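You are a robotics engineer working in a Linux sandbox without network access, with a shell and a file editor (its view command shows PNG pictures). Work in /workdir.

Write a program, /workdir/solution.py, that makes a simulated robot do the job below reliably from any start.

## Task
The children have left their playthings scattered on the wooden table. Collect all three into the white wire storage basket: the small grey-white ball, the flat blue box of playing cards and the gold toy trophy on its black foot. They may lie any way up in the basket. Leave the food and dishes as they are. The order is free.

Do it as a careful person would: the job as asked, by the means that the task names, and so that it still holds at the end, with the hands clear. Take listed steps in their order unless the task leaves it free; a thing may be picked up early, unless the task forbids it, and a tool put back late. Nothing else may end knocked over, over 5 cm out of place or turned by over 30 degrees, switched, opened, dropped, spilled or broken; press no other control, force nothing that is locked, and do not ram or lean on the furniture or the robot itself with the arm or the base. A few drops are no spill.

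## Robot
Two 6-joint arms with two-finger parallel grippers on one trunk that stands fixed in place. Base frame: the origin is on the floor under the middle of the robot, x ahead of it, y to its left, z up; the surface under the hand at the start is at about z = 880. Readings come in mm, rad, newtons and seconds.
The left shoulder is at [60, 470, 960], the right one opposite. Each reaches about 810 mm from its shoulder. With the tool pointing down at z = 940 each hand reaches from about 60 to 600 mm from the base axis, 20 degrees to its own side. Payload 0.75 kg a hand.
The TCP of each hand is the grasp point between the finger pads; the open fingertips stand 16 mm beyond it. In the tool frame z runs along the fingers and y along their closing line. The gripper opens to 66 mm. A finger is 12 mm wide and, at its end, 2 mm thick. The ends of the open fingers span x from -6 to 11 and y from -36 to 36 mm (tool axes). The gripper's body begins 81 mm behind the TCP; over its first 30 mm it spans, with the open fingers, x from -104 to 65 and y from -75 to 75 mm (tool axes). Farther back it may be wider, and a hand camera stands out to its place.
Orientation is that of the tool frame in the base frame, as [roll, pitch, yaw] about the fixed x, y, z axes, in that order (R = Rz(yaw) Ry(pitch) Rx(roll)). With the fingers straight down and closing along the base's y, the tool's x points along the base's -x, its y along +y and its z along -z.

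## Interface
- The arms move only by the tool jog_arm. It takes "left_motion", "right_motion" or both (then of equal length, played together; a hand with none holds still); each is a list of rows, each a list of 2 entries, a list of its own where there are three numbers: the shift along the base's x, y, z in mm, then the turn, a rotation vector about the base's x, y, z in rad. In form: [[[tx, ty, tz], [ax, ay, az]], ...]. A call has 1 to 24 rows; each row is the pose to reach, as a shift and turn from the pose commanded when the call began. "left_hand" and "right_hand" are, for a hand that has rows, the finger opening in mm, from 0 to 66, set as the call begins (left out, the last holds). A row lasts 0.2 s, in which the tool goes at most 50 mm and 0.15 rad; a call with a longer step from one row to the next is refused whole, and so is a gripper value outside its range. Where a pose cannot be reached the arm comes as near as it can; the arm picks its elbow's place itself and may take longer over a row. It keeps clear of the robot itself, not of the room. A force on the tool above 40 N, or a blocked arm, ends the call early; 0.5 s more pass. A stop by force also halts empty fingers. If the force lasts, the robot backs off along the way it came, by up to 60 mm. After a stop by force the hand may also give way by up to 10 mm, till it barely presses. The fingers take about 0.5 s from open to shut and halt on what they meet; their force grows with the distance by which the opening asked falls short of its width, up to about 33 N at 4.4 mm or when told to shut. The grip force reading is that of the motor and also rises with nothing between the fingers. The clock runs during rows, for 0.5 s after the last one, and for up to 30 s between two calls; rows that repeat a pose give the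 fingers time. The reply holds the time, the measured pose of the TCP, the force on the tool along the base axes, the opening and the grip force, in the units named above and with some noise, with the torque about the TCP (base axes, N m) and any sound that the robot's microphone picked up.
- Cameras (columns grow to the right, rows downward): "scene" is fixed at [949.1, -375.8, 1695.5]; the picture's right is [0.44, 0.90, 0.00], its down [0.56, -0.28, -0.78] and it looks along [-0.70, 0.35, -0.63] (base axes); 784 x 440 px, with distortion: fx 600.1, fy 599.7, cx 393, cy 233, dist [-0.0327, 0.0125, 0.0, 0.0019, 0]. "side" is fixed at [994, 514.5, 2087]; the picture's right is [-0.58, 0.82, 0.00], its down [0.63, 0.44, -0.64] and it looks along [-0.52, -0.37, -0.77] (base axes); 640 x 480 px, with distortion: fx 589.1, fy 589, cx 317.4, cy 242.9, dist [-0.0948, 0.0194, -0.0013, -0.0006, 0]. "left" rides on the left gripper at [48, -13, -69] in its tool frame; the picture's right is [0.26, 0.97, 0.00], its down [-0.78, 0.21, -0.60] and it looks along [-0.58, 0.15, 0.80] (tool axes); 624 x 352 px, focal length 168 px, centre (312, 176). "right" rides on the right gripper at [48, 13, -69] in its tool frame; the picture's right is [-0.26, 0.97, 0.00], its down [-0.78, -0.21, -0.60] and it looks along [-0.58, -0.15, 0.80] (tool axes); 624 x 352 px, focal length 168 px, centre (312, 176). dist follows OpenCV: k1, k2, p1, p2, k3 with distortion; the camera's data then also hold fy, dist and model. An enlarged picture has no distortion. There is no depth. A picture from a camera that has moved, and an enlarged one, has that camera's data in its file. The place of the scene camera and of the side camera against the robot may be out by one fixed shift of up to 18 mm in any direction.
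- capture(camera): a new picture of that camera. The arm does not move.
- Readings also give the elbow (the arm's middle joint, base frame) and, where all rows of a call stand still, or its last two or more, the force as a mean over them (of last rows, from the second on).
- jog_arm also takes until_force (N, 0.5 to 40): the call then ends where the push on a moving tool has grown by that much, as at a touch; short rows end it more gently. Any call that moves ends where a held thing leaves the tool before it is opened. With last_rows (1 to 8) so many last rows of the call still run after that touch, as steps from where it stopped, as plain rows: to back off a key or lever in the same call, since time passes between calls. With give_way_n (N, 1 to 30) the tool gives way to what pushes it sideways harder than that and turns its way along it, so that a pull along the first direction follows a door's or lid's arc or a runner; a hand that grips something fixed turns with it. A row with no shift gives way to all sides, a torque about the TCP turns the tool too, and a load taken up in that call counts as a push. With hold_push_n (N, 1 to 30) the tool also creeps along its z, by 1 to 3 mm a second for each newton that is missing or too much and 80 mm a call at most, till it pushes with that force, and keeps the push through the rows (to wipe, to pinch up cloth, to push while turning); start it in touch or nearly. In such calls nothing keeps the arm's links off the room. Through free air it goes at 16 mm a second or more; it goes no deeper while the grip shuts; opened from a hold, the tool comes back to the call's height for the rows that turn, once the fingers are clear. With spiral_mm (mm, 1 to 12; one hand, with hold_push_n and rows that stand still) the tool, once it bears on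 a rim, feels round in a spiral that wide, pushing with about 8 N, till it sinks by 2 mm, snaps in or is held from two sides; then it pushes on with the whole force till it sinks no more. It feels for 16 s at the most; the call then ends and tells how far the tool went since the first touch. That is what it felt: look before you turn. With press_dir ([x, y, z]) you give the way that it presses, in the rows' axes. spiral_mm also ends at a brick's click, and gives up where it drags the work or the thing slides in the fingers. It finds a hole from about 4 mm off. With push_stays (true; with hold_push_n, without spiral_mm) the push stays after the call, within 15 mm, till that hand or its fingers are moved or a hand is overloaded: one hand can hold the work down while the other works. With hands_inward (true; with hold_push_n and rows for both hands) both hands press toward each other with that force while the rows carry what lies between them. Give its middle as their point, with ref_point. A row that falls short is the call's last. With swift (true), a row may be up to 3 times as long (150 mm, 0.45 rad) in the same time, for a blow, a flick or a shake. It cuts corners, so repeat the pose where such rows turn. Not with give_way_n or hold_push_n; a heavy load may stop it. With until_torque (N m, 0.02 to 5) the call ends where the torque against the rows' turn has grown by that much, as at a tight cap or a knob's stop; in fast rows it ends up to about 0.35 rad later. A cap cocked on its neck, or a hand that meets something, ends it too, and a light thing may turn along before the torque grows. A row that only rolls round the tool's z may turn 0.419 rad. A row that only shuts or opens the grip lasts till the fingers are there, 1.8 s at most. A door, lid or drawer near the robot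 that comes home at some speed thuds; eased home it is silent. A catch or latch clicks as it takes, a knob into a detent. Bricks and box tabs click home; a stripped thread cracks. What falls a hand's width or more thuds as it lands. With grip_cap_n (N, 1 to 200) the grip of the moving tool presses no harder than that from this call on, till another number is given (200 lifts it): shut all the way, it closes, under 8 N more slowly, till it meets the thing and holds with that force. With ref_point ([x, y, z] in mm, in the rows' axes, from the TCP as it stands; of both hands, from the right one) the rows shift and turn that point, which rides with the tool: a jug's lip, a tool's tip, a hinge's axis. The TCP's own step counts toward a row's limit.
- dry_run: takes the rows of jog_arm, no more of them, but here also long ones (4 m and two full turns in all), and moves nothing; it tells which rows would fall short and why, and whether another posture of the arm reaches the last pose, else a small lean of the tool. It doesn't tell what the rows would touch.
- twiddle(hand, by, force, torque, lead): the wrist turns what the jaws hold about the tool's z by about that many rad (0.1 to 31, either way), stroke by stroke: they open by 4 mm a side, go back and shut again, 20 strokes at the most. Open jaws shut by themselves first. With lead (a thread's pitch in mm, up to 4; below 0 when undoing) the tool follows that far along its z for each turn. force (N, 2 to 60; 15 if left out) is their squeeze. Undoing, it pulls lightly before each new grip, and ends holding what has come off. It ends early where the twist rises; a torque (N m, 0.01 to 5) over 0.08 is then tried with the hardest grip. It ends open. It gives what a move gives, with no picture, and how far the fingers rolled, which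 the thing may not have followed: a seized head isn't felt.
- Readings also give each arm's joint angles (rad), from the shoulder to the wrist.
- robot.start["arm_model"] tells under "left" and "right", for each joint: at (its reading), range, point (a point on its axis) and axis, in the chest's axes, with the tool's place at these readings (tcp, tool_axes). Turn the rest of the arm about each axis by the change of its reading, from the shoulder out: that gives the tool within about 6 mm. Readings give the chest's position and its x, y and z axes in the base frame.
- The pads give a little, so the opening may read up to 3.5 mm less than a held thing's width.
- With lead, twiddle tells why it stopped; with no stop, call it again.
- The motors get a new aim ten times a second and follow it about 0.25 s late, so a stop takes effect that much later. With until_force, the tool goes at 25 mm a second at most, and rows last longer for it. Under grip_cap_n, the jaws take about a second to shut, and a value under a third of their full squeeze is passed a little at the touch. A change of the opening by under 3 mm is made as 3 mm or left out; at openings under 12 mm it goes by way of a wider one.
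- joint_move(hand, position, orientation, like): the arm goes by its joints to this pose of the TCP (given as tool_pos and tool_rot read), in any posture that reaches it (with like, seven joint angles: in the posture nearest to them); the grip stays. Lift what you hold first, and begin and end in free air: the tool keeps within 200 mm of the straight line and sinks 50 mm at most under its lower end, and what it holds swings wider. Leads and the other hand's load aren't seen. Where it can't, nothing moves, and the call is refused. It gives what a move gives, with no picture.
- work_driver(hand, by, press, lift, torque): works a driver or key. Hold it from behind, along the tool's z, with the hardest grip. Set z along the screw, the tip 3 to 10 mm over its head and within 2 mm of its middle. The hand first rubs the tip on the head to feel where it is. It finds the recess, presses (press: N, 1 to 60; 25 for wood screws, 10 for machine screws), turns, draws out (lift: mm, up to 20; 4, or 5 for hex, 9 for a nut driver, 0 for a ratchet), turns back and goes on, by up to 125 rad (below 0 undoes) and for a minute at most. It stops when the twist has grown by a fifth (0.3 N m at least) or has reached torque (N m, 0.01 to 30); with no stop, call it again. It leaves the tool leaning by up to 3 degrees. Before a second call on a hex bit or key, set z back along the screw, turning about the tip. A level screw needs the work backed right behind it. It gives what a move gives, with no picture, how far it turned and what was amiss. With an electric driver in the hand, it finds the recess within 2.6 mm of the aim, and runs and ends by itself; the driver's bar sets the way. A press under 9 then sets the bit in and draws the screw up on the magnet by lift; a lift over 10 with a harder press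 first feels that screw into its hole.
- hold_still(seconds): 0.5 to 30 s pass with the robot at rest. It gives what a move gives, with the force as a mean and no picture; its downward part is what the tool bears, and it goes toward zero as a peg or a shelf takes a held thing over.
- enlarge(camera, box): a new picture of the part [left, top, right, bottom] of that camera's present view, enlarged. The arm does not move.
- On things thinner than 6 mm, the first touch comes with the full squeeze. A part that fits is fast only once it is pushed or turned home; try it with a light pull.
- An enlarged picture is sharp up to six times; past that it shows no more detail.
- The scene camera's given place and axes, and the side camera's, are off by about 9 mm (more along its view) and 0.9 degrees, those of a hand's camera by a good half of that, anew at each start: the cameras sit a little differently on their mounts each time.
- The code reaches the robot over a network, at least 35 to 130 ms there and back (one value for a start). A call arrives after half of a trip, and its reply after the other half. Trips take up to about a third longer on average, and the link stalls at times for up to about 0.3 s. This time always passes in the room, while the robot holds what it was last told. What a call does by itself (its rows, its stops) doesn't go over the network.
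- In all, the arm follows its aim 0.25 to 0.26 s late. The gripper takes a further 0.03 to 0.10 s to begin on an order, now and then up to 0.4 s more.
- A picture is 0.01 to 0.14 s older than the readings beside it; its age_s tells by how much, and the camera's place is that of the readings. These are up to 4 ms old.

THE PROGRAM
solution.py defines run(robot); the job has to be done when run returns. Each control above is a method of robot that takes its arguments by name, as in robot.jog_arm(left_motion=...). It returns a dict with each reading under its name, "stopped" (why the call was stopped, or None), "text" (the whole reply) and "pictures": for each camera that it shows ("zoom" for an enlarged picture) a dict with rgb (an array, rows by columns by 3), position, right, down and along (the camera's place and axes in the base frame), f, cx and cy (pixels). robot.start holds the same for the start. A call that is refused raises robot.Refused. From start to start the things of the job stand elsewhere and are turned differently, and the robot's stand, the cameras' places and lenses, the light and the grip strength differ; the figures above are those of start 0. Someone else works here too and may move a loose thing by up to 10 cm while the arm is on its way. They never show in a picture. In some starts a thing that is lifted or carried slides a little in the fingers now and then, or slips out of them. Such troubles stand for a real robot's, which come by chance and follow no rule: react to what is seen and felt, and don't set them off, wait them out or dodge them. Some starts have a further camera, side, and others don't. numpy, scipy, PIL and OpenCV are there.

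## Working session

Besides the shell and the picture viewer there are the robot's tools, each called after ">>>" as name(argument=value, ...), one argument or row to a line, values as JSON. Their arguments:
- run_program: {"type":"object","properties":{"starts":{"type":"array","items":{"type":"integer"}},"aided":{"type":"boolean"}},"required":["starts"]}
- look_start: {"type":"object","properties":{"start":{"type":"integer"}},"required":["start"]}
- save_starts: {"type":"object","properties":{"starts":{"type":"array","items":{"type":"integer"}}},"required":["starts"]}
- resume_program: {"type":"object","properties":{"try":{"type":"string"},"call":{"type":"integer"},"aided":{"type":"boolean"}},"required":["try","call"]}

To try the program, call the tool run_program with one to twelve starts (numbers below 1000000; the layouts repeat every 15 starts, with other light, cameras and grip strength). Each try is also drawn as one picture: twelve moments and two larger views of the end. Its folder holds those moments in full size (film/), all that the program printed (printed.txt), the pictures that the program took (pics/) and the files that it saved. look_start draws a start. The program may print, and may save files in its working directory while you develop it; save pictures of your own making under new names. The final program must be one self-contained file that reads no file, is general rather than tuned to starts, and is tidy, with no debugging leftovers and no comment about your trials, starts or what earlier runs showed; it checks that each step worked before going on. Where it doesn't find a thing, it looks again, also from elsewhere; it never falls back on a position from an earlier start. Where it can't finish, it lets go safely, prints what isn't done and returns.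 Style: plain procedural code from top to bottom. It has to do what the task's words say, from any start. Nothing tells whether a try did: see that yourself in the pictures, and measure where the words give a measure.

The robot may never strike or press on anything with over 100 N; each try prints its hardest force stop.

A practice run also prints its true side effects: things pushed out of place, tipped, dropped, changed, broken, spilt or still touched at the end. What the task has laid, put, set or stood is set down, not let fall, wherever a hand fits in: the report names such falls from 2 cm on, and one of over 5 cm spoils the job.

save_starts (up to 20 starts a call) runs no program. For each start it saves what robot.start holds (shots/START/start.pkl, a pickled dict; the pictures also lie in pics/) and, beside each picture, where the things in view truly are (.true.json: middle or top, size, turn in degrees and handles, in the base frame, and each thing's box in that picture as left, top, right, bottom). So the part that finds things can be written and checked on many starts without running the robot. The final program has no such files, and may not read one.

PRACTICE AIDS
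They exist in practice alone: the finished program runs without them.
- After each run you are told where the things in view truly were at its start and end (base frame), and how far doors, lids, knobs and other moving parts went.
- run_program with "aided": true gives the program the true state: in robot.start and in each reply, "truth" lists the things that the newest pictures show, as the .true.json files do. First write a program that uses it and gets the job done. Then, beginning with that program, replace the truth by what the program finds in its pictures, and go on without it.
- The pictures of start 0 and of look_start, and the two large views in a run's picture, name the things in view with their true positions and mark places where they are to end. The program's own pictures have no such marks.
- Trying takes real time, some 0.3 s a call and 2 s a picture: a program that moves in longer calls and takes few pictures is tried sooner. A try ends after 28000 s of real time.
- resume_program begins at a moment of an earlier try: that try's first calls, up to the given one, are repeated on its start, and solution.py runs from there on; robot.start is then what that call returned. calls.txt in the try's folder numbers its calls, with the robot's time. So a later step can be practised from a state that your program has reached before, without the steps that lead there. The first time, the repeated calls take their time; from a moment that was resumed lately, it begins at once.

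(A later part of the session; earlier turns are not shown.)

```bash
cd /workdir && ls && wc -l p*.py core.py
```

```text
__pycache__
bfit.py
brep.sh
build.sh
bulk.py
core.py
crops.py
dev.py
err.py
exp1.py
fing.py
fing2.py
fm.py
hb.py
lib.py
old
p1.py
p2.py
p3.py
p4.py
p5.py
pics
rep.sh
runs
shots
solution.py
start0
sub.py
tmp
tools.py
tro.py
vis.py
wrap.py
   346 p1.py
   104 p2.py
   193 p3.py
   298 p4.py
   377 p5.py
  1318 core.py
  2636 total
```

```bash
cd /workdir && cat p1.py p2.py
```

```text
"""Collect the ball, the card box and the trophy into the wire basket.

Lengths are in mm and angles in rad. A pose is a 4 x 4 matrix in the base frame.
"""
import cv2
import numpy as np
from numpy.linalg import inv, norm
from scipy.optimize import least_squares
from scipy.spatial import KDTree
from scipy.spatial.transform import Rotation

TABLE = 880.0
DEGREE = np.pi / 180
SIDE = {"left": 1, "right": -1}

# The arms, and the joint ranges that plans keep to.
UPPER_ARM, FOREARM, HAND_LENGTH = 305.9, 300.0, 199.8
PAD_MIDDLE = np.array([3.3, 0.0, 0.5])
JOINT_LOW = np.array([-1.5, -0.9, 0.5, -1.7, 0.3, -2.9])
JOINT_HIGH = np.array([1.5, 1.33, 2.6, 1.7, 2.1, 2.9])

# The open gripper as boxes in the tool frame, each by its lowest and its highest corner.
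GRIPPER = np.array([[[-9, -38, 0], [9, 38, 16]], [[-20, -52, -30], [17, 52, 0]], [[-33, -70, -81], [26, 70, -30]],
                    [[-35, -75, -111], [35, 75, -81]], [[-107, -27, -135], [-35, 27, -81]],
                    [[30, -30, -111], [65, 30, -55]], [[-40, -40, -240], [40, 40, -111]]], float)

# The things. Each has its origin at its middle and z up when it stands as usual.
BALL_RADIUS = 32.3
BOX_HALF = np.array([45.0, 32.5, 10.0])
TROPHY_Z = np.array([-75.0, -49.0, -48.9, -7.0, 30.0, 75.0])
TROPHY_RADIUS = np.array([30.0, 30.0, 12.0, 8.0, 27.0, 29.5])
BASKET_HALF = np.array([180.0, 100.0])
BASKET_FLOOR = 6.5
BASKET_TOP = 170.0
DISH_HEIGHT = 120.0
TOYS = ("ball", "box", "trophy")
# The least score by colour at which a toy counts as found, and the least share of its outline that a close look must show.
LEAST_SCORE = {"ball": 0.6, "box": 0.35, "trophy": 0.35}
LEAST_SHARE = {"ball": 0.5, "box": 0.68, "trophy": 0.68}
# How wide the fingers stand in a sound grip of a toy that rests as usual, and of one that has fallen over.
GRIP_WIDTHS = {"ball": [(25, 60)], "box": [(60, 65), (15, 24)], "trophy": [(50, 62), (10, 32)]}

# Top view of the table, on which things are searched for.
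CELL, MARGIN = 4.0, 56
GRID = np.stack(np.meshgrid(np.arange(140, 760, CELL), np.arange(-760, 760, CELL), indexing="ij"), -1)
WITHIN_REACH = (GRID[..., 0] > 230) & (GRID[..., 0] < 620) & (np.abs(GRID[..., 1]) < 690)


# ---------------------------------------------------------------- geometry

def unit(v):
    return v / (norm(v, axis=-1, keepdims=True) + 1e-12)


def turn(x=0.0, y=0.0, z=0.0):
    """Rotation matrices for rotation vectors given by their parts."""
    v = np.stack(np.broadcast_arrays(x, y, z), -1).astype(float)
    return Rotation.from_rotvec(v.reshape(-1, 3)).as_matrix().reshape(v.shape + (3,))


def frame(rotation=np.eye(3), position=(0, 0, 0)):
    pose = np.zeros(np.broadcast_shapes(np.shape(rotation)[:-2], np.shape(position)[:-1]) + (4, 4))
    pose[..., :3, :3], pose[..., :3, 3], pose[..., 3, 3] = rotation, position, 1
    return pose


def pose_of(vector):
    """Poses from rotation vectors followed by positions."""
    return frame(turn(*np.moveaxis(vector[..., :3], -1, 0)), vector[..., 3:])


def vector_of(pose):
    return np.r_[Rotation.from_matrix(pose[:3, :3]).as_rotvec(), pose[:3, 3]]


def apply(pose, points):
    return points @ np.swapaxes(pose[..., :3, :3], -1, -2) + pose[..., None, :3, 3]


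def shifted(pose, shift):
    return frame(position=shift) @ pose


def raised(poses, height):
    return shifted(poses, np.multiply.outer(height, [0, 0, 1]))


def backed_off(poses, distance):
    return poses @ frame(position=np.multiply.outer(distance, [0, 0, -1]))


def heading(pose):
    """The turn about the vertical, as told by the pose's y axis."""
    return np.arctan2(-pose[0, 1], pose[1, 1])


def ring(radius, z, count):
    a = np.arange(count) * 2 * np.pi / count
    return np.c_[radius * np.cos(a), radius * np.sin(a), np.full(count, z)]


def lattice(*axes):
    return np.stack(np.meshgrid(*axes, indexing="ij"), -1).reshape(-1, len(axes)).astype(float)


def line(start, end, spacing, radius=0.0):
    """Edge samples: rows of position, direction and, for a wire, its radius."""
    way = np.subtract(end, start)
    count = int(norm(way) / spacing) + 1
    return np.c_[np.linspace(start, end, count), np.tile(unit(way), (count, 1)), np.full(count, radius)]


# ---------------------------------------------------------------- shapes

def basket_wires():
    """The basket's wires; its origin is on the table and its x runs lengthwise."""
    length, width = BASKET_HALF
    across, along = range(-140, 101, 60), range(-65, 71, 45)
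    wires = [([x, -88, 1.8], [x, 88, 1.8], 1.9) for x in across]
    wires += [([-168, y, 6.4], [168, y, 6.4], 1.9) for y in along]
    for s in (-1, 1):
        for z in (6.3, 155):
            wires += [([-160, s * width, z], [160, s * width, z], 3), ([s * length, -80, z], [s * length, 80, z], 3)]
        wires += [([s * 192, -45, 167], [s * 192, 45, 167], 2.7)]
        wires += [([x, s * width, 20], [x, s * width, 147], 1.9) for x in across]
        wires += [([s * length, y, 20], [s * length, y, 147], 1.9) for y in along]
    return np.concatenate([line(a, b, 12, radius) for a, b, radius in wires])


def surface(name):
    """Points spread over a thing, for telling how near something comes to it."""
    if name == "ball":
        return np.concatenate([ring(BALL_RADIUS * np.cos(a), BALL_RADIUS * np.sin(a), 10) for a in np.linspace(-1.5, 1.5, 7)])
    if name == "box":
        return lattice(np.linspace(-1, 1, 5), np.linspace(-1, 1, 4), [-1, 1]) * BOX_HALF
    if name == "trophy":
        return np.concatenate([ring(np.interp(z, TROPHY_Z, TROPHY_RADIUS), z, 12) for z in (-75, -49, -25, 0, 30, 52, 75)])
    length, width = BASKET_HALF + 3
    heights = np.linspace(8, 158, 7)
    return np.r_[lattice(np.linspace(-length, length, 19), [-width, width], heights),
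                 lattice([-length, length], np.linspace(-80, 80, 9), heights),
                 lattice([-193, 193], np.linspace(-55, 55, 7), [BASKET_TOP])]


def finger_outline(width):
    """Edges of both fingertips as the hand's camera sees them, in the tool frame."""
    edges = []
    for s in (-1, 1):
        for ends in ([[-5.5, 0.1, 15], [-10.3, 1.37, 1]], [[4, 0, 16], [-4, 0, 16]], [[7.8, 7.9, 1], [5.3, 3.2, 13]]):
            start, end = ((np.array(ends) + [0, width / 2, 0]) * [1, s, 1])[::-s]
            edges.append(line(start, end, 1.0))
    return np.concatenate(edges)


def box_outline(eye, up):
    """The edges of the box's upper face and of a broad face in view, where blue meets something else."""
    faces = np.r_[np.eye(3), -np.eye(3)]
    in_view = [n for n in faces if n @ up > np.abs(up).max() - 0.01 or (n[2] and n @ unit(eye - n * BOX_HALF) > 0.15)]
    edges = []
    for face in in_view:
        for side in faces[faces @ face == 0]:
            if side @ up > -0.7 and (face[2] or not any(side @ other > 0 for other in in_view)):
                middle, half = (face + side) * BOX_HALF, np.cross(side, face) * (BOX_HALF - 3)
                edges.append(line(middle - half, middle + half, 4))
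    return np.concatenate(edges)


def trophy_outline(eye):
    rims = [(ring(TROPHY_RADIUS[i], TROPHY_Z[i], count)) for i, count in ((0, 24), (1, 24), (-1, 48))]
    points = np.concatenate(rims)
    ways = unit(np.cross([0, 0, 1], points))
    z = np.r_[-70:-50:5, -43:75:6.0]
    radius, above = (np.interp(z + dz, TROPHY_Z, TROPHY_RADIUS) for dz in (0, 1))
    cosine = (radius - (above - radius) * (z - eye[2])) / norm(eye[:2])
    z, radius, slope, cosine = (v[np.abs(cosine) < 0.95] for v in (z, radius, above - radius, cosine))
    for s in (-1, 1):
        a = np.arctan2(eye[1], eye[0]) + s * np.arccos(cosine)
        points = np.r_[points, np.c_[radius * np.cos(a), radius * np.sin(a), z]]
        ways = np.r_[ways, unit(np.c_[slope * np.cos(a), slope * np.sin(a), np.ones(len(z))])]
    rays = points[:, None] + unit(eye - points)[:, None] * np.arange(3, 170, 3)[:, None]
    hidden = norm(rays[..., :2], axis=-1) < np.interp(rays[..., 2], TROPHY_Z, TROPHY_RADIUS, 0, 0) - 0.3
    return np.c_[points, ways, np.zeros(len(points))][hidden.sum(1) == hidden.sum(1).min()]


def outline(name, eye, up):
    """The edges that a thing shows, clockwise; the eye's place and the way up are given in the thing's frame."""
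    if name == "basket":
        return basket_wires()
    if name == "trophy":
        return trophy_outline(eye)
    if name == "box":
        return box_outline(eye, up)
    sine = BALL_RADIUS / norm(eye)
    facing = Rotation.align_vectors(unit(eye), [0, 0, 1])[0].as_matrix()
    points = ring(BALL_RADIUS * np.sqrt(1 - sine ** 2), BALL_RADIUS * sine, 60) @ facing.T
    return np.c_[points, unit(np.cross(points, eye)), np.zeros(len(points))]


# ---------------------------------------------------------------- pictures

def pixels(view, points):
    local = apply(inv(view["pose"]), points)
    depth = np.maximum(local[..., 2], 1.0)
    x, y = local[..., 0] / depth, local[..., 1] / depth
    if "dist" in view:
        k1, k2, p1, p2, k3 = view["dist"]
        r = np.minimum(x * x + y * y, 1.5)
        gain = 1 + r * (k1 + r * (k2 + r * k3))
        x, y = x * gain + 2 * p1 * x * y + p2 * (r + 2 * x * x), y * gain + p1 * (r + 2 * y * y) + 2 * p2 * x * y
    return np.stack([x * view["f"] + view["cx"], y * view.get("fy", view["f"]) + view["cy"]], -1) - 0.5


def sample(image, where):
    """The image's values at these pixels; zero outside it."""
    table = np.clip(where, -9, 9999).astype(np.float32).reshape(len(where), -1, 2)
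    values = cv2.remap(image.astype(np.float32), table, None, cv2.INTER_LINEAR)
    return values.reshape(where.shape[:-1] + image.shape[2:])


def blur(image, sigma):
    return cv2.GaussianBlur(image.astype(np.float32), (0, 0), sigma)


def patches(mask, size):
    """The parts of a mask that are at least this wide."""
    return cv2.morphologyEx(mask.astype(np.uint8), cv2.MORPH_OPEN, np.ones((size, size)))


def given_pose(picture):
    u, _, v = np.linalg.svd(np.c_[picture["right"], picture["down"], picture["along"]])
    return frame(u @ v, picture["position"])


def make_view(picture, pose, tool=None, width=0.0):
    """A picture with its camera's pose and the part of it that the fingers leave clear."""
    view = dict(picture, pose=pose, clear=np.ones(picture["rgb"].shape[:2], np.uint8))
    if tool is not None:
        finger = np.array([[-6.5, -1, 17], [6.5, -1, 17], [6.5, 4, 17], [-13, 0, 0], [10, 10, 0], [-29, 3, -48],
                           [23, 5, -48], [23, 27, -40], [-29, 30, -48], [-40, 3, -85], [0, 3, -85], [0, 45, -70]])
        for s in (-1, 1):
            corners = pixels(view, apply(tool, (finger + [0, width / 2, 0]) * [1, s, 1]))
            cv2.fillConvexPoly(view["clear"], cv2.convexHull(np.clip(corners, -9999, 9999).astype(np.int32)), 0)
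    return view


def edge_feature(view, name):
    """An image in which the thing's edges stand out, scaled so that a faint edge is a step of 1."""
    rgb = blur(view["rgb"], 0.6 if name == "basket" else 1.0)
    red, blue = rgb[..., :1], rgb[..., 2:]
    if name == "basket":
        return (np.log(blue + 25) - np.log(red + 25) / 2) / 0.03
    if name == "fingers":
        return -np.sqrt(rgb.max(2, keepdims=True) + 20) / 0.4
    if name == "box":
        return np.maximum(blue - red, -10) / 8
    if name == "ball":
        return np.log((blue + 15) / (red + 15)) / 0.05
    return np.log(rgb + 25) / 0.07


def edge_map(feature, name):
    """Between 0 and 1: how clearly each pixel lies on a wire, or on an edge."""
    if name == "basket":
        level = feature[..., 0]
        return np.clip((level - cv2.morphologyEx(level, cv2.MORPH_OPEN, np.ones((7, 7))) - 1.3) / 5.5, 0, 1)
    slope = norm(np.concatenate(np.gradient(feature, axis=(0, 1)), -1), axis=-1)
    return np.clip(slope - 0.3, 0, 1)


def contrast(feature, name, where, normal, radius):
    """How well each place fits an edge with this outward normal, or a wire of this radius in pixels."""
    reach = (radius + 1.3) * normal
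    inner, outer = sample(feature, where - reach), sample(feature, where + reach)
    if name == "basket":
        middle = sum(sample(feature, where + k * reach) for k in (-0.3, 0, 0.3)) / 3
        return (middle - np.maximum(inner, outer))[..., 0]
    return norm(inner - outer, axis=-1) if name == "trophy" else (inner - outer)[..., 0]


def align(view, name, edges_at, pose, pivot, spread):
    """Fit a shape's edges to a picture: a random search first, then least squares from its best guesses.

    spread tells how far the pose may be off: turns about the pivot, then shifts.
    Returns the pose, the share of the edges in view that were met, and the share of the edges that are in view.
    """
    feature, eye = edge_feature(view, name), view["pose"][:3, 3]
    random = np.random.default_rng(0)

    def moved(change):
        return shifted(pose_of(change), pivot) @ shifted(pose, -pivot)

    def edges_of(change):
        return edges_at(apply(inv(moved(change)), eye[None])[0])

    strength = edge_map(feature, name) * view["clear"]
    points = edges_of(np.zeros(6))[:, :3]
    points = points[::len(points) // 150 + 1]
    changes, guesses = random.normal(size=(5000, 6)) * spread, [np.zeros(6)]
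    scatter = np.median(pixels(view, apply(moved(changes[:200]), points)).std(0))
    for narrowing in (3, 6, 12):
        sigma = max(1.5, scatter / narrowing / 1.5)
        score = sample(blur(strength, sigma) - blur(strength, 4 * sigma), pixels(view, apply(moved(changes), points)))
        best = changes[np.argsort(-score.sum(1))[:50]]
        changes = np.r_[best, np.repeat(best, 30, 0) + random.normal(size=(1500, 6)) * spread / narrowing]
        guesses.extend(best[:3])

    scale = view["f"] / np.median(norm(apply(pose, points) - eye, axis=1))
    tolerance = max(1.0, scale * (0.2 if name == "fingers" else 0.8))
    nudges = np.diag([1e-4] * 3 + [1e-2] * 3)

    def improve(change, span):
        edges, placed = edges_of(change), moved(change)
        where = pixels(view, apply(placed, edges[:, :3]))
        way = unit(pixels(view, apply(placed, edges[:, :3] + edges[:, 3:6])) - where)
        normal = np.c_[way[:, 1], -way[:, 0]]
        local = apply(inv(view["pose"]) @ placed, edges[:, :3])
        radius = edges[:, 6] * view["f"] * norm(local, axis=1) / np.maximum(local[:, 2], 20) ** 2
        offsets = np.linspace(-span, span, 41)
        trial = where[:, None] + offsets[:, None] * normal[:, None]
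        clear = np.minimum(*(sample(view["clear"], trial + k * normal[:, None]) for k in (-3, 3))) > 0.99
        fit = contrast(feature, name, trial, normal[:, None], radius[:, None, None]) * clear
        miss = offsets[(fit * (1 - 0.5 * (offsets / span) ** 2)).argmax(1)]
        seen = clear[:, 15:26].all(1) & (local[:, 2] > 20)
        found = seen & (fit.max(1) > 1)
        slopes = ((pixels(view, apply(moved(change + nudges), edges[:, :3])) - where) * normal).sum(-1).T / nudges.diagonal()
        step = np.zeros(6)
        for _ in range(5):
            weight = found / (1 + (3 * (miss - slopes @ step) / span) ** 2) / (2 * tolerance) ** 2
            step = np.linalg.solve(slopes.T @ (slopes * weight[:, None]) + np.diag(spread ** -2.0),
                                   slopes.T @ (weight * miss) - change / spread ** 2)
        return change + step, (found & (np.abs(miss) < tolerance)).sum(), seen

    results = []
    for index, change in enumerate(guesses):
        for span in (14, 9, 5, 3, 2, 2) if index % 2 == 0 and name in TOYS else (5, 4, 3, 3, 2, 2):
            change, met, seen = improve(change, span * tolerance)
        results.append((met - ((change / spread) ** 2).sum() / 2, moved(change), met / max(seen.sum(), 1), seen.mean()))
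    return max(results, key=lambda result: result[0])[1:]


def spread_of(tilt, yaw, sideways, height):
    return np.array([tilt * DEGREE, tilt * DEGREE, yaw * DEGREE, sideways, sideways, height])


def fit_thing(view, name, pose, spread):
    return align(view, name, lambda eye: outline(name, eye, pose[2, :3]), pose, pose[:3, 3], spread)


# ---------------------------------------------------------------- searching the table

def top_view(view, image, height):
    """The image as it falls on the level plane at this height over the table."""
    return sample(image, pixels(view, np.dstack([GRID, np.full(GRID.shape[:2], TABLE + height)])))


def colour_classes(view):
    """Masks of the pixels that have the table's colour, and each toy's, judged against the table."""
    red, green, blue = np.moveaxis(np.log(blur(view["rgb"], 0.8) + 4), -1, 0)
    cool = blue - red
    wooden = (cool < -0.35) & (cool > -1.3) & (green < red) & (green > red - 0.45) & (red > 4.3) & (view["clear"] > 0)
    table = (top_view(view, wooden, 0) > 0.99) & WITHIN_REACH
    if table.sum() < 200:
        return None
    cool, warm, light = (v - np.median(top_view(view, v, 0)[table]) for v in (cool, red - green, red))
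    classes = {
        "wood": (cool > -0.4) & (cool < 0.16) & (np.abs(warm) < 0.14) & (light > -1.0),
        "blue": (cool > 1.2) & (light > -3.2),
        "grey": (cool > 0.18) & (cool < 0.9) & (light > -0.9),
        "gold": np.clip(-2.5 * cool - 0.6, 0, 1) * (warm < 0.4) * (light > -1.9),
        "black": (light < np.where(cool > 0.25, -0.4, -1.3)) & (cool < 1.2),
    }
    return {key: mask * view["clear"] for key, mask in classes.items()}


def patterns(name):
    """Each way in which a toy can rest: its pose over the origin, the turns worth trying, its colours, and points around it."""
    if name == "ball":
        return [(frame(position=[0, 0, 31]), [0], [("grey", np.r_[ring(10, 0, 6), ring(22, 0, 12)])], ring(58, 0, 24))]
    if name == "box":
        face = [("blue", lattice(np.linspace(-38, 38, 6), np.linspace(-25, 25, 5), [0]))]
        around = np.r_[lattice([-60, 60], np.linspace(-30, 30, 5), [0]), lattice(np.linspace(-45, 45, 7), [-48, 48], [0])]
        return [(frame(rotation, [0, 0, height]), range(0, 180, 12), face, around) for rotation, height in
                ((np.eye(3), BOX_HALF[2]), (turn(x=np.pi / 2), BOX_HALF[1]), (turn(y=np.pi / 2), BOX_HALF[0]))]
    cup = np.r_[ring(3, -25, 4), ring(5, 5, 4), ring(14, 35, 6), ring(16, 60, 6)]
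    upright = [("gold", cup), ("black", ring(20, -62, 12))]
    lying_cup = np.r_[lattice([0], [0], [-35, -25, -15, -5, 5]), lattice([0], [-16, 0, 16], [30, 48, 66])]
    lying = [("gold", lying_cup), ("black", lattice([0], [-20, -10, 0, 10, 20], [-68, -58]))]
    return [(frame(position=[0, 0, 75]), [0], upright, ring(56, -60, 24)),
            (frame(turn(y=np.pi / 2), [0, 0, 30]), range(0, 360, 15), lying, lattice([0], [-52, 52], range(-70, 71, 20)))]


def coverage(layer, points):
    """For each cell, the mean of layer(height) over these points, with the cell as their origin."""
    total = np.zeros(GRID.shape[:2], np.float32)
    for (i, j), height in zip(np.round(points[:, :2] / CELL).astype(int) + MARGIN, np.round(points[:, 2] / 5) * 5):
        total += layer(height)[i:i + total.shape[0], j:j + total.shape[1]]
    return total / len(points)


def layers(view, image):
    """A function that gives the image's top view, with a margin, for a height, and keeps what it has worked out."""
    kept = {}

    def layer(height):
        if height not in kept:
            kept[height] = np.pad(top_view(view, image, height), MARGIN)
        return kept[height]
    return layer


def best_cell(score, resting):
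    cell = np.unravel_index(score.argmax(), score.shape)
    return float(score[cell]), shifted(resting, [*GRID[cell], TABLE])


def search_toy(views, name, weight, doubted=()):
    """A score of up to 1 a picture, and the pose at which the pictures look most like the toy.

    Each cell counts by its weight, and less near a pose at which a close look has failed to show the toy.
    """
    colours = [{key: layers(view, mask) for key, mask in view["classes"].items()} for view in views if view["classes"]]
    results = []
    for resting, yaws, parts, around in patterns(name):
        trust = weight * np.prod([np.where(norm(GRID - pose[:2, 3], axis=-1) < 30, 0.6, 1) for pose in doubted
                                  if abs(pose[2, :3] @ resting[2, :3]) > 0.7], 0)
        for yaw in yaws:
            pose = frame(turn(z=yaw * DEGREE)) @ resting
            score = np.zeros(GRID.shape[:2])
            for colour in colours:
                inside = np.prod([0.1 + 0.9 * coverage(colour[key], apply(pose, points)) for key, points in parts], 0)
                outside = coverage(colour["wood"], apply(pose, around)) - coverage(colour[parts[0][0]], apply(pose, around))
                score += inside * np.clip(0.35 + 0.65 * outside, 0, 1)
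                score -= 0.6 * coverage(colour["wood"], apply(pose, parts[-1][1])) ** 2
            results.append(best_cell(score * trust, pose))
    return max(results, key=lambda result: result[0])


def search_basket(view):
    """The basket's pose as one wide picture shows it, and the share of its wires that were met."""
    wires = edge_map(edge_feature(view, "basket"), "basket") * view["clear"]
    layer = layers(view, blur(wires, 2) - blur(wires, 7))
    level = basket_wires()
    level = level[level[:, 5] == 0, :3][::2]
    guesses = []
    for yaw in np.arange(0, 360, 4) * DEGREE:
        pose = frame(turn(z=yaw))
        guesses.append(best_cell(coverage(layer, apply(pose, level)) * WITHIN_REACH, pose))
    pose = max(guesses, key=lambda guess: guess[0])[1]
    fits = [fit_thing(view, "basket", pose @ frame(turn(z=yaw)), spread_of(1, 2, 8, 8)) for yaw in (0, np.pi)]
    return max(fits, key=lambda fit: fit[1] * fit[2])
```

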